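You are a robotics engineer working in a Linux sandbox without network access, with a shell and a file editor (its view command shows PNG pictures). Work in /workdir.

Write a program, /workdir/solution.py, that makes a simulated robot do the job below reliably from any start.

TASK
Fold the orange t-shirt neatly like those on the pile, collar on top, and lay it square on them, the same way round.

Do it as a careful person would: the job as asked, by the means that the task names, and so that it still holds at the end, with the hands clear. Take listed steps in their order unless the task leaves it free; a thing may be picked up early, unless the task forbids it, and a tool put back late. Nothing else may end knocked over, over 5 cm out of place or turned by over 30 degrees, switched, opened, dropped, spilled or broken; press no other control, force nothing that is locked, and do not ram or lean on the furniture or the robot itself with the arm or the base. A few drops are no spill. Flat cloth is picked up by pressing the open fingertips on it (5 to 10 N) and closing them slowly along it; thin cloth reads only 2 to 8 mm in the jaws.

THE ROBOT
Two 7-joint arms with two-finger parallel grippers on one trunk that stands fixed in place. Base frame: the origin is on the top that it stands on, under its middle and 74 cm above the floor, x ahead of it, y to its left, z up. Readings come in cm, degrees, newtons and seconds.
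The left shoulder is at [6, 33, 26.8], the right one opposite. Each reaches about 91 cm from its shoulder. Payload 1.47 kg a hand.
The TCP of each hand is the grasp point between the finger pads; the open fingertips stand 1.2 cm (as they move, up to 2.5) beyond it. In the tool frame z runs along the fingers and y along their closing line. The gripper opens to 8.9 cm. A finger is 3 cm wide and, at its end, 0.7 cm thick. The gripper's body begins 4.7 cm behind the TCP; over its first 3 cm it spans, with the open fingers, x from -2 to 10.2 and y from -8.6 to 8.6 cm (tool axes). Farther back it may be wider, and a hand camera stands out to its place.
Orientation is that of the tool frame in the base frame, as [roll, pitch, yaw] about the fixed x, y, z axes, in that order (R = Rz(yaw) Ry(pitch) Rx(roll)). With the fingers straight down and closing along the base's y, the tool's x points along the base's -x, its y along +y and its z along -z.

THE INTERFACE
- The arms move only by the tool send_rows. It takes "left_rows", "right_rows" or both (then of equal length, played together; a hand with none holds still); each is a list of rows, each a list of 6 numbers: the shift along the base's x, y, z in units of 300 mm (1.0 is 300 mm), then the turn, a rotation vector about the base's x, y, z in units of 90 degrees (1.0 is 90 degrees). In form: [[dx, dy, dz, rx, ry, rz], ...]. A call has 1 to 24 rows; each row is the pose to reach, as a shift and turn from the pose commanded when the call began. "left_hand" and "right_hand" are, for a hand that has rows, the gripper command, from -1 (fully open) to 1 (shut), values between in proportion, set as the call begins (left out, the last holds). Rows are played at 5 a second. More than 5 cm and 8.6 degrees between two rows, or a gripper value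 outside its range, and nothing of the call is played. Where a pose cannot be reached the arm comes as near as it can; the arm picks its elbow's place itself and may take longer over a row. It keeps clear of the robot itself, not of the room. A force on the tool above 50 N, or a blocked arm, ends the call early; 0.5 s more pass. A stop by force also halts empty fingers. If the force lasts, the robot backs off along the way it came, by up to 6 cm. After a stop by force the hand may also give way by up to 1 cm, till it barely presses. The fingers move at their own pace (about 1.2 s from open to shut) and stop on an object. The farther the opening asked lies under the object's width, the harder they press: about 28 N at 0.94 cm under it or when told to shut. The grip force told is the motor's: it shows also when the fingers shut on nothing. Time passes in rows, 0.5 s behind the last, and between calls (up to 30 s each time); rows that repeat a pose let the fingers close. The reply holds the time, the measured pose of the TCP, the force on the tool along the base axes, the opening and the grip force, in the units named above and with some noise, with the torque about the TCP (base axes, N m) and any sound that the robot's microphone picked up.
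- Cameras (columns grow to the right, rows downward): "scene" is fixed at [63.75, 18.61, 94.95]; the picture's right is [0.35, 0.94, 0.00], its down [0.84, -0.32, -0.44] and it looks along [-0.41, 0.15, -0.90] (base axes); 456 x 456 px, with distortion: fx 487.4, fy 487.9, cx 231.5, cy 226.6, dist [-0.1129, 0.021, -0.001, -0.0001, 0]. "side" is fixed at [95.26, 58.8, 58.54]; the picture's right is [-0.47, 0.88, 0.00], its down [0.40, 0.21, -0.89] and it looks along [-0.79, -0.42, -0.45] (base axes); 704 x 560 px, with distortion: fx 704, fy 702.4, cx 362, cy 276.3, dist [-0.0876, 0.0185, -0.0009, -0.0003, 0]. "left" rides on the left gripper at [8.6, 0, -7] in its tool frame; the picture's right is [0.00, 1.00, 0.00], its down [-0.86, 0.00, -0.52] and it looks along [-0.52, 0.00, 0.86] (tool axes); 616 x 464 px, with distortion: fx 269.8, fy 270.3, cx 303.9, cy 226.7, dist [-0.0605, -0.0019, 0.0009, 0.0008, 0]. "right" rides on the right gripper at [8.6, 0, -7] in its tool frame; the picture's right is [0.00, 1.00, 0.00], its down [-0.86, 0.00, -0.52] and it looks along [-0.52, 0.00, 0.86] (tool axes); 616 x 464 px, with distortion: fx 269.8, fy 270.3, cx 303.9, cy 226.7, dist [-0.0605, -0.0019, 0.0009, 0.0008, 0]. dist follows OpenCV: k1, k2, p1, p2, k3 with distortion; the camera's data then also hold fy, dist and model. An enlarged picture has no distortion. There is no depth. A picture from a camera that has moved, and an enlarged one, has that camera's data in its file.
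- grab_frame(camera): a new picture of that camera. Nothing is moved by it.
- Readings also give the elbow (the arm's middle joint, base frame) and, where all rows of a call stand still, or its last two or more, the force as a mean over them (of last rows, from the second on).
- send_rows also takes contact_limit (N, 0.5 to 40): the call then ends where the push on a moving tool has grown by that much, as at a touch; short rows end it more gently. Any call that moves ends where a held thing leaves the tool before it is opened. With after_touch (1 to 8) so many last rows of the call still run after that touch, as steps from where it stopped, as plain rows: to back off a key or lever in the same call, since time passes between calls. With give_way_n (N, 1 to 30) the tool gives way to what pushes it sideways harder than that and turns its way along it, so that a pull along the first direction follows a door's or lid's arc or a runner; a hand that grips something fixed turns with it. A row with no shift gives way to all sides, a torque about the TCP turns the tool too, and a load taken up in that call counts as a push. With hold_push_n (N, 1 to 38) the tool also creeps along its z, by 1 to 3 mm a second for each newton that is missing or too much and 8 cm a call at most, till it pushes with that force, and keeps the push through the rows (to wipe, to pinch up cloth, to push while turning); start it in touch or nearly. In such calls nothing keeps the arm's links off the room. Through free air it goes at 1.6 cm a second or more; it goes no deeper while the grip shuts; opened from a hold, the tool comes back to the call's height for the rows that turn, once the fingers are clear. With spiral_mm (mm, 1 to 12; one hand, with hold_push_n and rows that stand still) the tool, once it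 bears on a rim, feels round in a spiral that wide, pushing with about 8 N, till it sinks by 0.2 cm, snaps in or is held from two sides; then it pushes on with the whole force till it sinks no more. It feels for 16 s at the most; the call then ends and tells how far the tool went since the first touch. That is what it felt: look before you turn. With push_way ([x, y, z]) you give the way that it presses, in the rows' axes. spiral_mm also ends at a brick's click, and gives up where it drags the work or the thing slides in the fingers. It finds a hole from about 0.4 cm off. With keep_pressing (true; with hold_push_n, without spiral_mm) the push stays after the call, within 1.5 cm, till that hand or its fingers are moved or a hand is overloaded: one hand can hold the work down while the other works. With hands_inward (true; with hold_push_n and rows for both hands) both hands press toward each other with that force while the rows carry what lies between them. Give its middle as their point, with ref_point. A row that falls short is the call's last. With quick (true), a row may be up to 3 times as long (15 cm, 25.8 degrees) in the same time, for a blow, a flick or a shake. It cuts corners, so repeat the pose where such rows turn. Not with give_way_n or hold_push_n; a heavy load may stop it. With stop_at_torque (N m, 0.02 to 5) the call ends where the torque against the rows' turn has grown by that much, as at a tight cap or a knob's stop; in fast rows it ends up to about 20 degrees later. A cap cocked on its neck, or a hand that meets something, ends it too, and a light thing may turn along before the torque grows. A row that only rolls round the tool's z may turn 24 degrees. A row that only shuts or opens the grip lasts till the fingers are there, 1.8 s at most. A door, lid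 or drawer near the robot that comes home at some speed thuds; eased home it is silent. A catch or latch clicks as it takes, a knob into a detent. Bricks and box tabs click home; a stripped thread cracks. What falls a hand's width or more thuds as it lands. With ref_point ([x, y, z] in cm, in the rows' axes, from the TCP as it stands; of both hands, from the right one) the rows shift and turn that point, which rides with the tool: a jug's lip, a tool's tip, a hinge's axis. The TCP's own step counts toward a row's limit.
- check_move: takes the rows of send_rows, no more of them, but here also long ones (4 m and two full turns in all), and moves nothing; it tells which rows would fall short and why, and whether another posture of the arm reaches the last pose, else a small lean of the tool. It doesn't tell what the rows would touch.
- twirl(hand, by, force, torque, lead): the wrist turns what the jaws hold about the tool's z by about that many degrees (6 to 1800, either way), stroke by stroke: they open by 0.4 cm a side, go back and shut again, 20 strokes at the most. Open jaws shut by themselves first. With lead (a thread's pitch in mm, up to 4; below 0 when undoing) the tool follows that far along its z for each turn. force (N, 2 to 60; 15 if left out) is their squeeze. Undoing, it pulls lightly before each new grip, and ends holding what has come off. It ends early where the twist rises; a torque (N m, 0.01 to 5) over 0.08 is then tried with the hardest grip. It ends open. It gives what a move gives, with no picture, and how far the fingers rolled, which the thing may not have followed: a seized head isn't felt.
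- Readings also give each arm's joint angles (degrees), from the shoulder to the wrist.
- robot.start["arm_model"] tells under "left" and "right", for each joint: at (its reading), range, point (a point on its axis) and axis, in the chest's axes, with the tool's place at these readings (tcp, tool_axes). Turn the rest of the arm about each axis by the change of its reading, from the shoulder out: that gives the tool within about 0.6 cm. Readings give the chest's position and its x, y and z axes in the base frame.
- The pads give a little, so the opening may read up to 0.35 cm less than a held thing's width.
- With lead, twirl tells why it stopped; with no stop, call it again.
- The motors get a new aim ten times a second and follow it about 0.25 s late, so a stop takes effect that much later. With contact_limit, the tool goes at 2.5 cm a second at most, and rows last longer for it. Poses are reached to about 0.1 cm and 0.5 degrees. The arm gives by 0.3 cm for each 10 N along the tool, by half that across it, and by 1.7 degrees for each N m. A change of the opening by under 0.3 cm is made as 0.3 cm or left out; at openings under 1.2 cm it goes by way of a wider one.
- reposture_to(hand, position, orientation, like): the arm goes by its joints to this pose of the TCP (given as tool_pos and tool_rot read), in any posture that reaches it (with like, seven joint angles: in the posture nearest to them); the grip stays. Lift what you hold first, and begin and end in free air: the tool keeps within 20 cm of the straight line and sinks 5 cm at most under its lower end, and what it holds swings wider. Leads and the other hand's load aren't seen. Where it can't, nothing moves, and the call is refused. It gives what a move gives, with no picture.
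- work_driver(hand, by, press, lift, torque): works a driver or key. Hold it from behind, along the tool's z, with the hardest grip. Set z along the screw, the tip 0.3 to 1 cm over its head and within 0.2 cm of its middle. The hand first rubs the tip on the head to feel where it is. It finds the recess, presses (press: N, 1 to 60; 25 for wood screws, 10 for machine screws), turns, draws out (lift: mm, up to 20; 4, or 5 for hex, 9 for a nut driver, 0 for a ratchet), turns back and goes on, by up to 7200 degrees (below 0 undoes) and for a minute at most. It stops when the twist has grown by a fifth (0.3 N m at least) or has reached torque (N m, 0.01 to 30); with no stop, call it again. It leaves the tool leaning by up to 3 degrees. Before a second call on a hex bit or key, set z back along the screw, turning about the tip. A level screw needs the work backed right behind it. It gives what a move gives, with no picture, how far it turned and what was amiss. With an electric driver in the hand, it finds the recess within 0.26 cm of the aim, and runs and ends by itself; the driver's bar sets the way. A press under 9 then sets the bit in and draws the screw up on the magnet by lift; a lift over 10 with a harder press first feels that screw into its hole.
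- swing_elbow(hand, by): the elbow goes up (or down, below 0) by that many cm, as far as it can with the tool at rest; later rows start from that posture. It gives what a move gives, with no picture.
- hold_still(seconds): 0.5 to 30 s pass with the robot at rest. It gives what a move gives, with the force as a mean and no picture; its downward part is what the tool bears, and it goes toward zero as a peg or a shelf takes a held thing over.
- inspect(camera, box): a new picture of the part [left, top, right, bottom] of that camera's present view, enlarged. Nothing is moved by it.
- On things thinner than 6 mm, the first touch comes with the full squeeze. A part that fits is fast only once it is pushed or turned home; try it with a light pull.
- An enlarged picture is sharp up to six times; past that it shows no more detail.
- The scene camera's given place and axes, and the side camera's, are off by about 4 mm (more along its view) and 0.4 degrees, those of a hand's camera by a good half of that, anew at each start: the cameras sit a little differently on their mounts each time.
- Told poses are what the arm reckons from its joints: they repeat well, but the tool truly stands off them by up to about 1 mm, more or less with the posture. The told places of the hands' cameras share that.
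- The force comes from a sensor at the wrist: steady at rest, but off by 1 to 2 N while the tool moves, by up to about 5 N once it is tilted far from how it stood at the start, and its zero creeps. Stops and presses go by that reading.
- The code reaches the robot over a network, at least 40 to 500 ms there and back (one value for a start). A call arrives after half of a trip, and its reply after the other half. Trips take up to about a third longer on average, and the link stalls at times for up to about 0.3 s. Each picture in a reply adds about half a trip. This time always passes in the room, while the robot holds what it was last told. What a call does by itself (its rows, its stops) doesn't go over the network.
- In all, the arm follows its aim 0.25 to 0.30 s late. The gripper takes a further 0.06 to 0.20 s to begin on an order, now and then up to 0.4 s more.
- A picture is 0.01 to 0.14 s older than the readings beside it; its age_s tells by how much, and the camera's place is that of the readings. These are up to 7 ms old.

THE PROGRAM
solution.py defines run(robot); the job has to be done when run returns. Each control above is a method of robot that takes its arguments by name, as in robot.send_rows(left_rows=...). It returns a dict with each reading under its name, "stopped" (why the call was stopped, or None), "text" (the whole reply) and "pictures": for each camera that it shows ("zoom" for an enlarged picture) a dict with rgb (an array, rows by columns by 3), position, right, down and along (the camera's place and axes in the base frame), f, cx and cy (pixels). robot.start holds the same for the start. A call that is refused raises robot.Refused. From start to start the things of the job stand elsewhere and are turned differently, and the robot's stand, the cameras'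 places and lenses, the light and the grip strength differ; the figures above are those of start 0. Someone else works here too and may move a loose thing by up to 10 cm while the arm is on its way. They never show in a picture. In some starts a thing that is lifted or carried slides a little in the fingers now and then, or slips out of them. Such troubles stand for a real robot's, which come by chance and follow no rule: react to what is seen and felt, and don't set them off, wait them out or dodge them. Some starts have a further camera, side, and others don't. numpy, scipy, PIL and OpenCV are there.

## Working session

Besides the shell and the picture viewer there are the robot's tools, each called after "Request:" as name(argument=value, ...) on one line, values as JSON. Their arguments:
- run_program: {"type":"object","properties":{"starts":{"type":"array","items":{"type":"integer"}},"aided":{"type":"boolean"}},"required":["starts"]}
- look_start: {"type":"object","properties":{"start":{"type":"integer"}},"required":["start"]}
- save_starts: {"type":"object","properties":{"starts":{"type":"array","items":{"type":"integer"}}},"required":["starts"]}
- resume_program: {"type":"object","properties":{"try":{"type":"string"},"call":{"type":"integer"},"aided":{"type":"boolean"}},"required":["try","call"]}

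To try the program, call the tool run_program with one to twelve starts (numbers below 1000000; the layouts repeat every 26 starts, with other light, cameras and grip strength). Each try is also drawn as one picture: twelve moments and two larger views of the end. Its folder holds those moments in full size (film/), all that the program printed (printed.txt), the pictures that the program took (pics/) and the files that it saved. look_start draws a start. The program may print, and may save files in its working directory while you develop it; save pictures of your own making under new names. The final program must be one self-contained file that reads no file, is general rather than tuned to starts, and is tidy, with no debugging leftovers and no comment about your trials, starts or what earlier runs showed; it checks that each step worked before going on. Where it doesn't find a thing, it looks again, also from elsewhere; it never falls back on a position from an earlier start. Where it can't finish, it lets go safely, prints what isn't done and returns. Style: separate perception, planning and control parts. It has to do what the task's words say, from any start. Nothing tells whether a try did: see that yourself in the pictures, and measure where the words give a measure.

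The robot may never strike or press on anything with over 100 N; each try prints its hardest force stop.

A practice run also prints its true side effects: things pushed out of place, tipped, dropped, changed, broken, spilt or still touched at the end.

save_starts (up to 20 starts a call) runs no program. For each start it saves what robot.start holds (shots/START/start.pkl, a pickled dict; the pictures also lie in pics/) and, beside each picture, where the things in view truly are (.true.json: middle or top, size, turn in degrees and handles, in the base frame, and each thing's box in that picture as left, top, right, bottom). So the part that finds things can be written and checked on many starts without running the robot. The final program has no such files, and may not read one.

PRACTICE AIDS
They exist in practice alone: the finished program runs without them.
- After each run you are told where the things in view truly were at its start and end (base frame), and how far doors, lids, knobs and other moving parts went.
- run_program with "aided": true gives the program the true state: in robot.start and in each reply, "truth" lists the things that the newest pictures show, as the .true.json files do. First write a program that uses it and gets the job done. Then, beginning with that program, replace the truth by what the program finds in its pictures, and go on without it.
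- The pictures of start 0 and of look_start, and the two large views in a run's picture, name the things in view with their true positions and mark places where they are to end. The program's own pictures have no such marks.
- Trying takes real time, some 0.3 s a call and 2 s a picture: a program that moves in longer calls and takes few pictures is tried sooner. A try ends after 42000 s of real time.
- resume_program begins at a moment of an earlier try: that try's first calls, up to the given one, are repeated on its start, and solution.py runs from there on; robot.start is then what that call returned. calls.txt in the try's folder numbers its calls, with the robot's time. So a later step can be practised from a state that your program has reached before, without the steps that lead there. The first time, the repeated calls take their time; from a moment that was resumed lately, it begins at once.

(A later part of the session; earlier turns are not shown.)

Request:
run_program(starts=[182000,183301,184602,185903,187205,188506,189808,191109,192410,193712,195014,196316])

```text
start 182000: the program ran to its end; ended at 156 s after 64 calls; force stops 0; side effects: none; picture: runs/070_start182000/film.png
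truly, at the start (base frame, cm): orange t-shirt middle [34.5, 21.6, 2.8], its own corners (two of the hem, then the upper outer ends) [[44.0, 19.1, 0.1], [38.3, 29.2, 1.8], [48.1, 15.4, 0.1], [20.0, 16.0, 0.1]], the middle of its top edge [33.9, 37.6, 1.3], 18% lying open; folded t-shirt middle [63.4, 52.5, 2.9], turned 47.0 degrees
truly, at the end (base frame, cm): orange t-shirt middle [64.5, 52.2, 5.3], its own corners (two of the hem, then the upper outer ends) [[49.8, 55.6, 4.6], [56.6, 65.3, 4.6], [58.3, 57.8, 4.4], [60.2, 61.9, 5.3]], the middle of its top edge [50.7, 64.6, 4.1], 27% lying open; folded t-shirt middle [63.4, 52.7, 2.9], turned 50.0 degrees; folded t-shirt middle [61.9, 53.5, 0.9], turned 49.0 degrees
The shirt lies folded on the pile.

start 183301: the program ran to its end; ended at 139 s after 61 calls; force stops 0; side effects: none; picture: runs/070_start183301/film.png
truly, at the start (base frame, cm): orange t-shirt middle [31.7, 14.7, 2.8], its own corners (two of the hem, then the upper outer ends) [[41.4, 13.6, 0.1], [34.2, 22.8, 1.8], [46.0, 10.6, 0.1], [18.2, 6.9, 0.1]], the middle of its top edge [28.6, 30.4, 1.3], 17% lying open; folded t-shirt middle [61.8, 48.0, 2.9], turned 57.0 degrees; folded t-shirt middle [60.5, 49.0, 0.9], turned 54.0 degrees
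truly, at the end (base frame, cm): orange t-shirt middle [63.5, 47.1, 5.4], its own corners (two of the hem, then the upper outer ends) [[48.5, 48.6, 4.9], [54.1, 59.7, 4.9], [54.8, 48.7, 4.5], [58.5, 55.7, 5.8]], the middle of its top edge [48.2, 56.2, 4.1], 26% lying open; folded t-shirt middle [61.7, 47.6, 2.9], turned 59.0 degrees; folded t-shirt middle [60.4, 48.5, 0.9], turned 57.0 degrees
The shirt lies folded on the pile.

start 184602: the program ran to its end; ended at 128 s after 62 calls; force stops 0; side effects: none; picture: runs/070_start184602/film.png
truly, at the start (base frame, cm): orange t-shirt middle [18.7, 0.2, 2.8], its own corners (two of the hem, then the upper outer ends) [[28.4, 1.4, 0.1], [19.4, 8.7, 1.8], [33.6, -0.5, 0.1], [7.4, -10.4, 0.1]], the middle of its top edge [12.1, 14.8, 1.3], 18% lying open; folded t-shirt middle [40.6, 32.0, 2.9], turned 42.0 degrees; folded t-shirt middle [40.3, 34.0, 0.9], turned 40.0 degrees
truly, at the end (base frame, cm): orange t-shirt middle [40.0, 30.8, 5.4], its own corners (two of the hem, then the upper outer ends) [[26.8, 35.1, 4.9], [31.5, 44.3, 4.5], [32.6, 35.0, 4.7], [39.3, 41.7, 7.2]], the middle of its top edge [28.2, 43.4, 4.1], 25% lying open; folded t-shirt middle [40.1, 32.4, 2.9], turned 45.0 degrees; folded t-shirt middle [39.1, 34.0, 0.9], turned 43.0 degrees
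The shirt lies folded on the pile.

start 185903: the program ran to its end; ended at 134 s after 62 calls; force stops 0; side effects: none; picture: runs/070_start185903/film.png
truly, at the start (base frame, cm): orange t-shirt middle [36.3, 16.6, 2.8], its own corners (two of the hem, then the upper outer ends) [[45.6, 19.6, 0.1], [35.3, 25.0, 1.8], [51.0, 18.7, 0.1], [27.1, 4.0, 0.1]], the middle of its top edge [27.1, 29.7, 1.3], 18% lying open; folded t-shirt middle [60.8, 46.6, 2.9], turned 36.0 degrees; folded t-shirt middle [60.5, 48.4, 0.9], turned 34.0 degrees
truly, at the end (base frame, cm): orange t-shirt middle [61.5, 43.4, 5.4], its own corners (two of the hem, then the upper outer ends) [[49.2, 51.9, 4.8], [56.0, 57.6, 5.2], [54.8, 48.3, 4.6], [62.3, 54.1, 6.2]], the middle of its top edge [50.2, 57.4, 4.1], 25% lying open; folded t-shirt middle [60.7, 45.0, 2.9], turned 38.0 degrees; folded t-shirt middle [59.9, 46.8, 0.9], turned 37.0 degrees
The shirt lies folded on the pile.

start 187205: the program ran to its end; ended at 142 s after 61 calls; force stops 0; side effects: none; picture: runs/070_start187205/film.png
truly, at the start (base frame, cm): orange t-shirt middle [34.0, 15.5, 2.8], its own corners (two of the hem, then the upper outer ends) [[43.0, 11.5, 0.1], [39.0, 22.4, 1.8], [46.4, 7.2, 0.1], [18.8, 12.3, 0.1]], the middle of its top edge [36.0, 31.4, 1.3], 18% lying open; folded t-shirt middle [57.4, 43.3, 2.9], turned 53.0 degrees; folded t-shirt middle [56.1, 44.2, 0.9], turned 50.0 degrees
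truly, at the end (base frame, cm): orange t-shirt middle [59.1, 41.8, 5.4], its own corners (two of the hem, then the upper outer ends) [[43.9, 44.7, 5.5], [49.9, 54.1, 5.2], [54.9, 49.5, 5.2], [52.8, 50.0, 6.8]], the middle of its top edge [45.0, 52.8, 4.1], 26% lying open; folded t-shirt middle [57.9, 42.6, 2.9], turned 54.0 degrees; folded t-shirt middle [56.2, 43.2, 0.9], turned 52.0 degrees
The shirt lies folded on the pile.

start 188506: the program ran to its end; ended at 137 s after 57 calls; force stops 0; side effects: none; picture: runs/070_start188506/film.png
truly, at the start (base frame, cm): orange t-shirt middle [37.6, 19.8, 2.8], its own corners (two of the hem, then the upper outer ends) [[47.4, 19.4, 0.1], [39.6, 28.1, 1.8], [52.2, 16.7, 0.1], [24.7, 11.1, 0.1]], the middle of its top edge [33.5, 35.3, 1.3], 18% lying open; folded t-shirt middle [60.8, 46.3, 2.9], turned 40.0 degrees; folded t-shirt middle [60.7, 48.5, 0.9], turned 38.0 degrees
truly, at the end (base frame, cm): orange t-shirt middle [61.6, 45.1, 5.4], its own corners (two of the hem, then the upper outer ends) [[46.4, 50.9, 5.1], [54.4, 58.4, 4.6], [58.7, 53.6, 4.9], [58.6, 55.0, 6.2]], the middle of its top edge [49.5, 58.3, 4.1], 26% lying open; folded t-shirt middle [60.9, 45.7, 2.9], turned 43.0 degrees; folded t-shirt middle [60.0, 47.4, 0.9], turned 42.0 degrees
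The shirt lies folded on the pile.

start 189808: the program ran to its end; ended at 126 s after 56 calls; force stops 0; side effects: none; picture: runs/070_start189808/film.png
truly, at the start (base frame, cm): orange t-shirt middle [33.8, 19.4, 2.8], its own corners (two of the hem, then the upper outer ends) [[43.3, 16.9, 0.1], [37.6, 27.0, 1.8], [47.4, 13.2, 0.1], [19.4, 13.7, 0.1]], the middle of its top edge [33.1, 35.4, 1.3], 17% lying open; folded t-shirt middle [57.2, 49.7, 2.9], turned 55.0 degrees; folded t-shirt middle [55.8, 50.5, 0.9], turned 52.0 degrees
truly, at the end (base frame, cm): orange t-shirt middle [58.8, 49.3, 5.4], its own corners (two of the hem, then the upper outer ends) [[45.5, 52.7, 5.5], [49.6, 59.7, 5.1], [53.0, 56.3, 5.3], [55.0, 58.3, 7.0]], the middle of its top edge [44.1, 58.9, 4.1], 26% lying open; folded t-shirt middle [57.4, 49.8, 2.9], turned 56.0 degrees; folded t-shirt middle [55.9, 50.5, 0.9], turned 54.0 degrees
The shirt lies folded on the pile.

start 191109: the program ran to its end; ended at 144 s after 60 calls; force stops 0; side effects: none; picture: runs/070_start191109/film.png
truly, at the start (base frame, cm): orange t-shirt middle [33.9, 18.4, 2.8], its own corners (two of the hem, then the upper outer ends) [[43.8, 18.8, 0.1], [35.3, 26.8, 1.8], [48.7, 16.4, 0.1], [21.7, 8.8, 0.1]], the middle of its top edge [28.7, 33.6, 1.3], 18% lying open
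truly, at the end (base frame, cm): orange t-shirt middle [67.0, 47.9, 5.4], its own corners (two of the hem, then the upper outer ends) [[52.1, 49.6, 4.9], [58.3, 61.7, 4.6], [59.2, 51.5, 4.6], [61.5, 56.4, 7.1]], the middle of its top edge [51.3, 56.2, 4.1], 26% lying open; folded t-shirt middle [64.9, 48.5, 2.9], turned 62.0 degrees
The shirt lies folded on the pile.

start 192410: the program ran to its end; ended at 143 s after 61 calls; force stops 0; side effects: none; picture: runs/070_start192410/film.png
truly, at the start (base frame, cm): orange t-shirt middle [40.8, 18.2, 2.8], its own corners (two of the hem, then the upper outer ends) [[50.2, 15.6, 0.1], [44.6, 25.8, 1.8], [54.2, 11.8, 0.1], [26.2, 12.8, 0.1]], the middle of its top edge [40.3, 34.2, 1.3], 18% lying open; folded t-shirt middle [58.6, 56.9, 2.9], turned 66.0 degrees; folded t-shirt middle [58.0, 58.3, 0.9], turned 63.0 degrees
truly, at the end (base frame, cm): orange t-shirt middle [60.0, 55.2, 5.3], its own corners (two of the hem, then the upper outer ends) [[44.9, 55.8, 4.6], [47.2, 64.5, 4.6], [51.2, 55.1, 4.6], [56.1, 65.1, 5.7]], the middle of its top edge [45.0, 63.6, 4.1], 25% lying open; folded t-shirt middle [58.4, 56.1, 2.9], turned 65.0 degrees; folded t-shirt middle [57.6, 57.3, 0.9], turned 63.0 degrees
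The shirt lies folded on the pile.

start 193712: the program ran to its end; ended at 139 s after 59 calls; force stops 0; side effects: none; picture: runs/070_start193712/film.png
truly, at the start (base frame, cm): orange t-shirt middle [20.7, 0.4, 2.8], its own corners (two of the hem, then the upper outer ends) [[30.4, 1.1, 0.1], [21.8, 8.8, 1.8], [35.5, -1.1, 0.1], [8.7, -9.6, 0.1]], the middle of its top edge [14.9, 15.4, 1.3], 18% lying open; folded t-shirt middle [43.8, 27.2, 2.9], turned 48.0 degrees; folded t-shirt middle [42.9, 28.7, 0.9], turned 46.0 degrees
truly, at the end (base frame, cm): orange t-shirt middle [44.7, 25.6, 5.4], its own corners (two of the hem, then the upper outer ends) [[29.8, 28.5, 5.4], [35.3, 38.6, 4.4], [37.2, 29.6, 4.5], [40.3, 35.3, 5.9]], the middle of its top edge [31.2, 36.8, 4.1], 26% lying open; folded t-shirt middle [44.0, 27.0, 2.9], turned 51.0 degrees; folded t-shirt middle [42.6, 27.8, 0.9], turned 49.0 degrees
The shirt lies folded on the pile.

start 195014: the program ran to its end; ended at 135 s after 61 calls; force stops 0; side effects: none; picture: runs/070_start195014/film.png
truly, at the start (base frame, cm): orange t-shirt middle [30.1, 23.5, 2.8], its own corners (two of the hem, then the upper outer ends) [[39.5, 20.8, 0.1], [34.0, 31.1, 1.8], [43.5, 17.0, 0.1], [15.5, 18.1, 0.1]], the middle of its top edge [29.7, 39.5, 1.3], 18% lying open; folded t-shirt middle [60.2, 54.7, 2.9], turned 46.0 degrees; folded t-shirt middle [59.5, 56.4, 0.9], turned 43.0 degrees
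truly, at the end (base frame, cm): orange t-shirt middle [60.4, 53.6, 5.4], its own corners (two of the hem, then the upper outer ends) [[46.7, 57.3, 5.1], [53.7, 69.3, 4.4], [51.8, 57.1, 5.0], [56.8, 62.8, 6.4]], the middle of its top edge [46.1, 63.7, 4.1], 26% lying open; folded t-shirt middle [59.7, 54.5, 2.9], turned 50.0 degrees; folded t-shirt middle [58.2, 55.3, 0.9], turned 49.0 degrees
The shirt lies folded on the pile.

start 196316: the program ran to its end; ended at 140 s after 59 calls; force stops 0; side effects: none; picture: runs/070_start196316/film.png
truly, at the start (base frame, cm): orange t-shirt middle [35.5, 18.3, 2.8], its own corners (two of the hem, then the upper outer ends) [[44.7, 15.0, 0.1], [39.9, 25.6, 1.8], [48.4, 11.0, 0.1], [20.5, 13.9, 0.1]], the middle of its top edge [36.1, 34.3, 1.3], 18% lying open; folded t-shirt middle [62.7, 48.5, 2.9], turned 35.0 degrees; folded t-shirt middle [62.4, 50.2, 0.9], turned 32.0 degrees
truly, at the end (base frame, cm): orange t-shirt middle [63.8, 47.0, 5.3], its own corners (two of the hem, then the upper outer ends) [[50.3, 53.4, 4.8], [57.0, 60.1, 5.0], [63.0, 56.8, 5.6], [63.0, 57.1, 6.8]], the middle of its top edge [52.1, 60.6, 4.1], 26% lying open; folded t-shirt middle [62.8, 47.7, 2.9], turned 38.0 degrees; folded t-shirt middle [62.4, 49.7, 0.9], turned 37.0 degrees
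The shirt lies folded on the pile.
```

```bash
cd /workdir; python3 dev/fin2.py 070 182000:63.4,52.7,50 183301:61.7,47.6,59 184602:40.1,32.4,45 185903:60.7,45.0,38 187205:57.9,42.6,54 188506:60.9,45.7,43 189808:57.4,49.8,56 191109:64.9,48.5,62 192410:58.4,56.1,65 193712:44.0,27.0,51 195014:59.7,54.5,50 196316:62.8,47.7,38
python3 - <<'EOF'
import numpy as np
D={182000:([50.7,64.6],[63.4,52.7,50],[63.4,52.5,47]),183301:([48.2,56.2],[61.7,47.6,59],[61.8,48,57]),184602:([28.2,43.4],[40.1,32.4,45],[40.6,32,42]),185903:([50.2,57.4],[60.7,45,38],[60.8,46.6,36]),187205:([45,52.8],[57.9,42.6,54],[57.4,43.3,53]),188506:([49.5,58.3],[60.9,45.7,43],[60.8,46.3,40]),189808:([44.1,58.9],[57.4,49.8,56],[57.2,49.7,55]),191109:([51.3,56.2],[64.9,48.5,62],None),192410:([45,63.6],[58.4,56.1,65],[58.6,56.9,66]),193712:([31.2,36.8],[44,27,51],[43.8,27.2,48]),195014:([46.1,63.7],[59.7,54.5,50],[60.2,54.7,46]),196316:([52.1,60.6],[62.8,47.7,38],[62.7,48.5,35])}
for k,(c,p,h) in D.items():
    a=np.radians(p[2]); print(k,'collar %.1f'%((np.array(c)-p[:2])@[np.cos(a),np.sin(a)]), h and 'pile moved %.1f cm %d deg'%(np.hypot(p[0]-h[0],p[1]-h[1]),p[2]-h[2]))
EOF
```

```text
runs/070_start182000 overhangs collar,fold,near,far [1.6, 0.4, 0.1, 0.5]
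runs/070_start183301 overhangs collar,fold,near,far [-0.2, 1.2, -0.9, 1.3]
runs/070_start184602 overhangs collar,fold,near,far [0.1, -0.0, 1.4, -1.9]
runs/070_start185903 overhangs collar,fold,near,far [-0.3, 1.1, -0.8, -0.8]
runs/070_start187205 overhangs collar,fold,near,far [-0.3, 0.8, -0.2, -0.1]
runs/070_start188506 overhangs collar,fold,near,far [0.2, 0.3, -0.0, 0.3]
runs/070_start189808 overhangs collar,fold,near,far [0.0, 0.7, -0.5, 0.6]
runs/070_start191109 overhangs collar,fold,near,far [-0.7, 1.5, -0.8, 0.1]
runs/070_start192410 overhangs collar,fold,near,far [-0.9, 1.1, -0.3, -0.4]
runs/070_start193712 overhangs collar,fold,near,far [0.1, 1.0, 0.8, -0.3]
runs/070_start195014 overhangs collar,fold,near,far [0.2, 0.7, 0.0, 0.5]
runs/070_start196316 overhangs collar,fold,near,far [0.3, -0.0, 0.5, -0.3]
182000 collar 1.0 pile moved 0.2 cm 3 deg
183301 collar 0.4 pile moved 0.4 cm 2 deg
184602 collar -0.6 pile moved 0.6 cm 3 deg
185903 collar -0.6 pile moved 1.6 cm 2 deg
187205 collar 0.7 pile moved 0.9 cm 1 deg
188506 collar 0.3 pile moved 0.6 cm 3 deg
189808 collar 0.1 pile moved 0.2 cm 1 deg
191109 collar 0.4 None
192410 collar 1.1 pile moved 0.8 cm -1 deg
193712 collar -0.4 pile moved 0.3 cm 3 deg
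195014 collar -1.7 pile moved 0.5 cm 4 deg
196316 collar -0.5 pile moved 0.8 cm 3 deg
```

View /workdir/out/a.png

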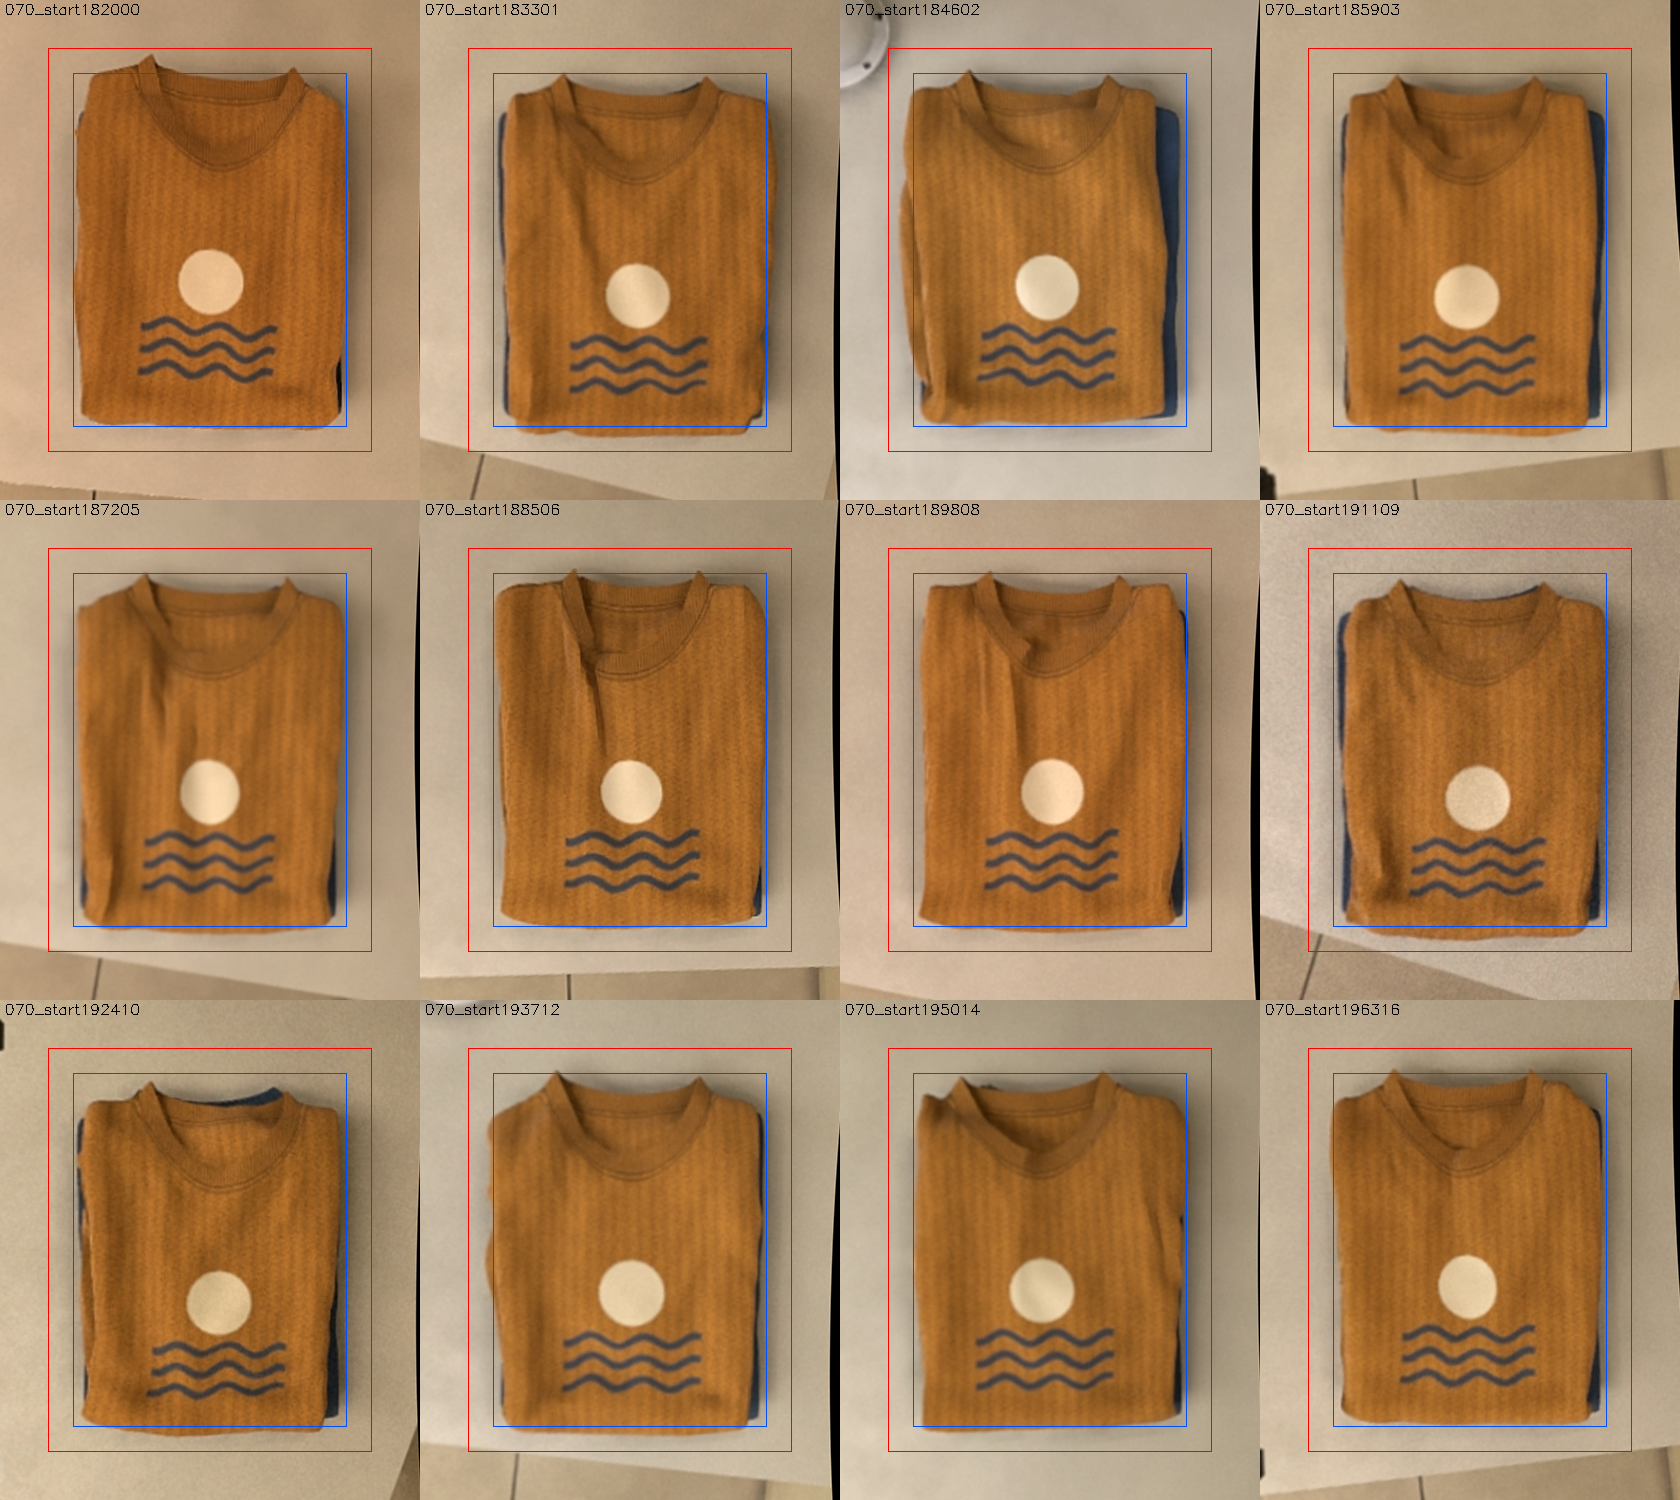

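```bash
cd /workdir; cmp solution.py runs/070_start196316/solution.py && echo "same as tested"; grep -nE 'open\(|pickle|truth|imwrite' solution.py; grep -n 'print(' solution.py; wc -l solution.py
```

```text
same as tested
1054:    print("Not done: " + "; ".join(job.undone) if job.undone else "The shirt lies folded on the pile.")
1054 solution.py
```

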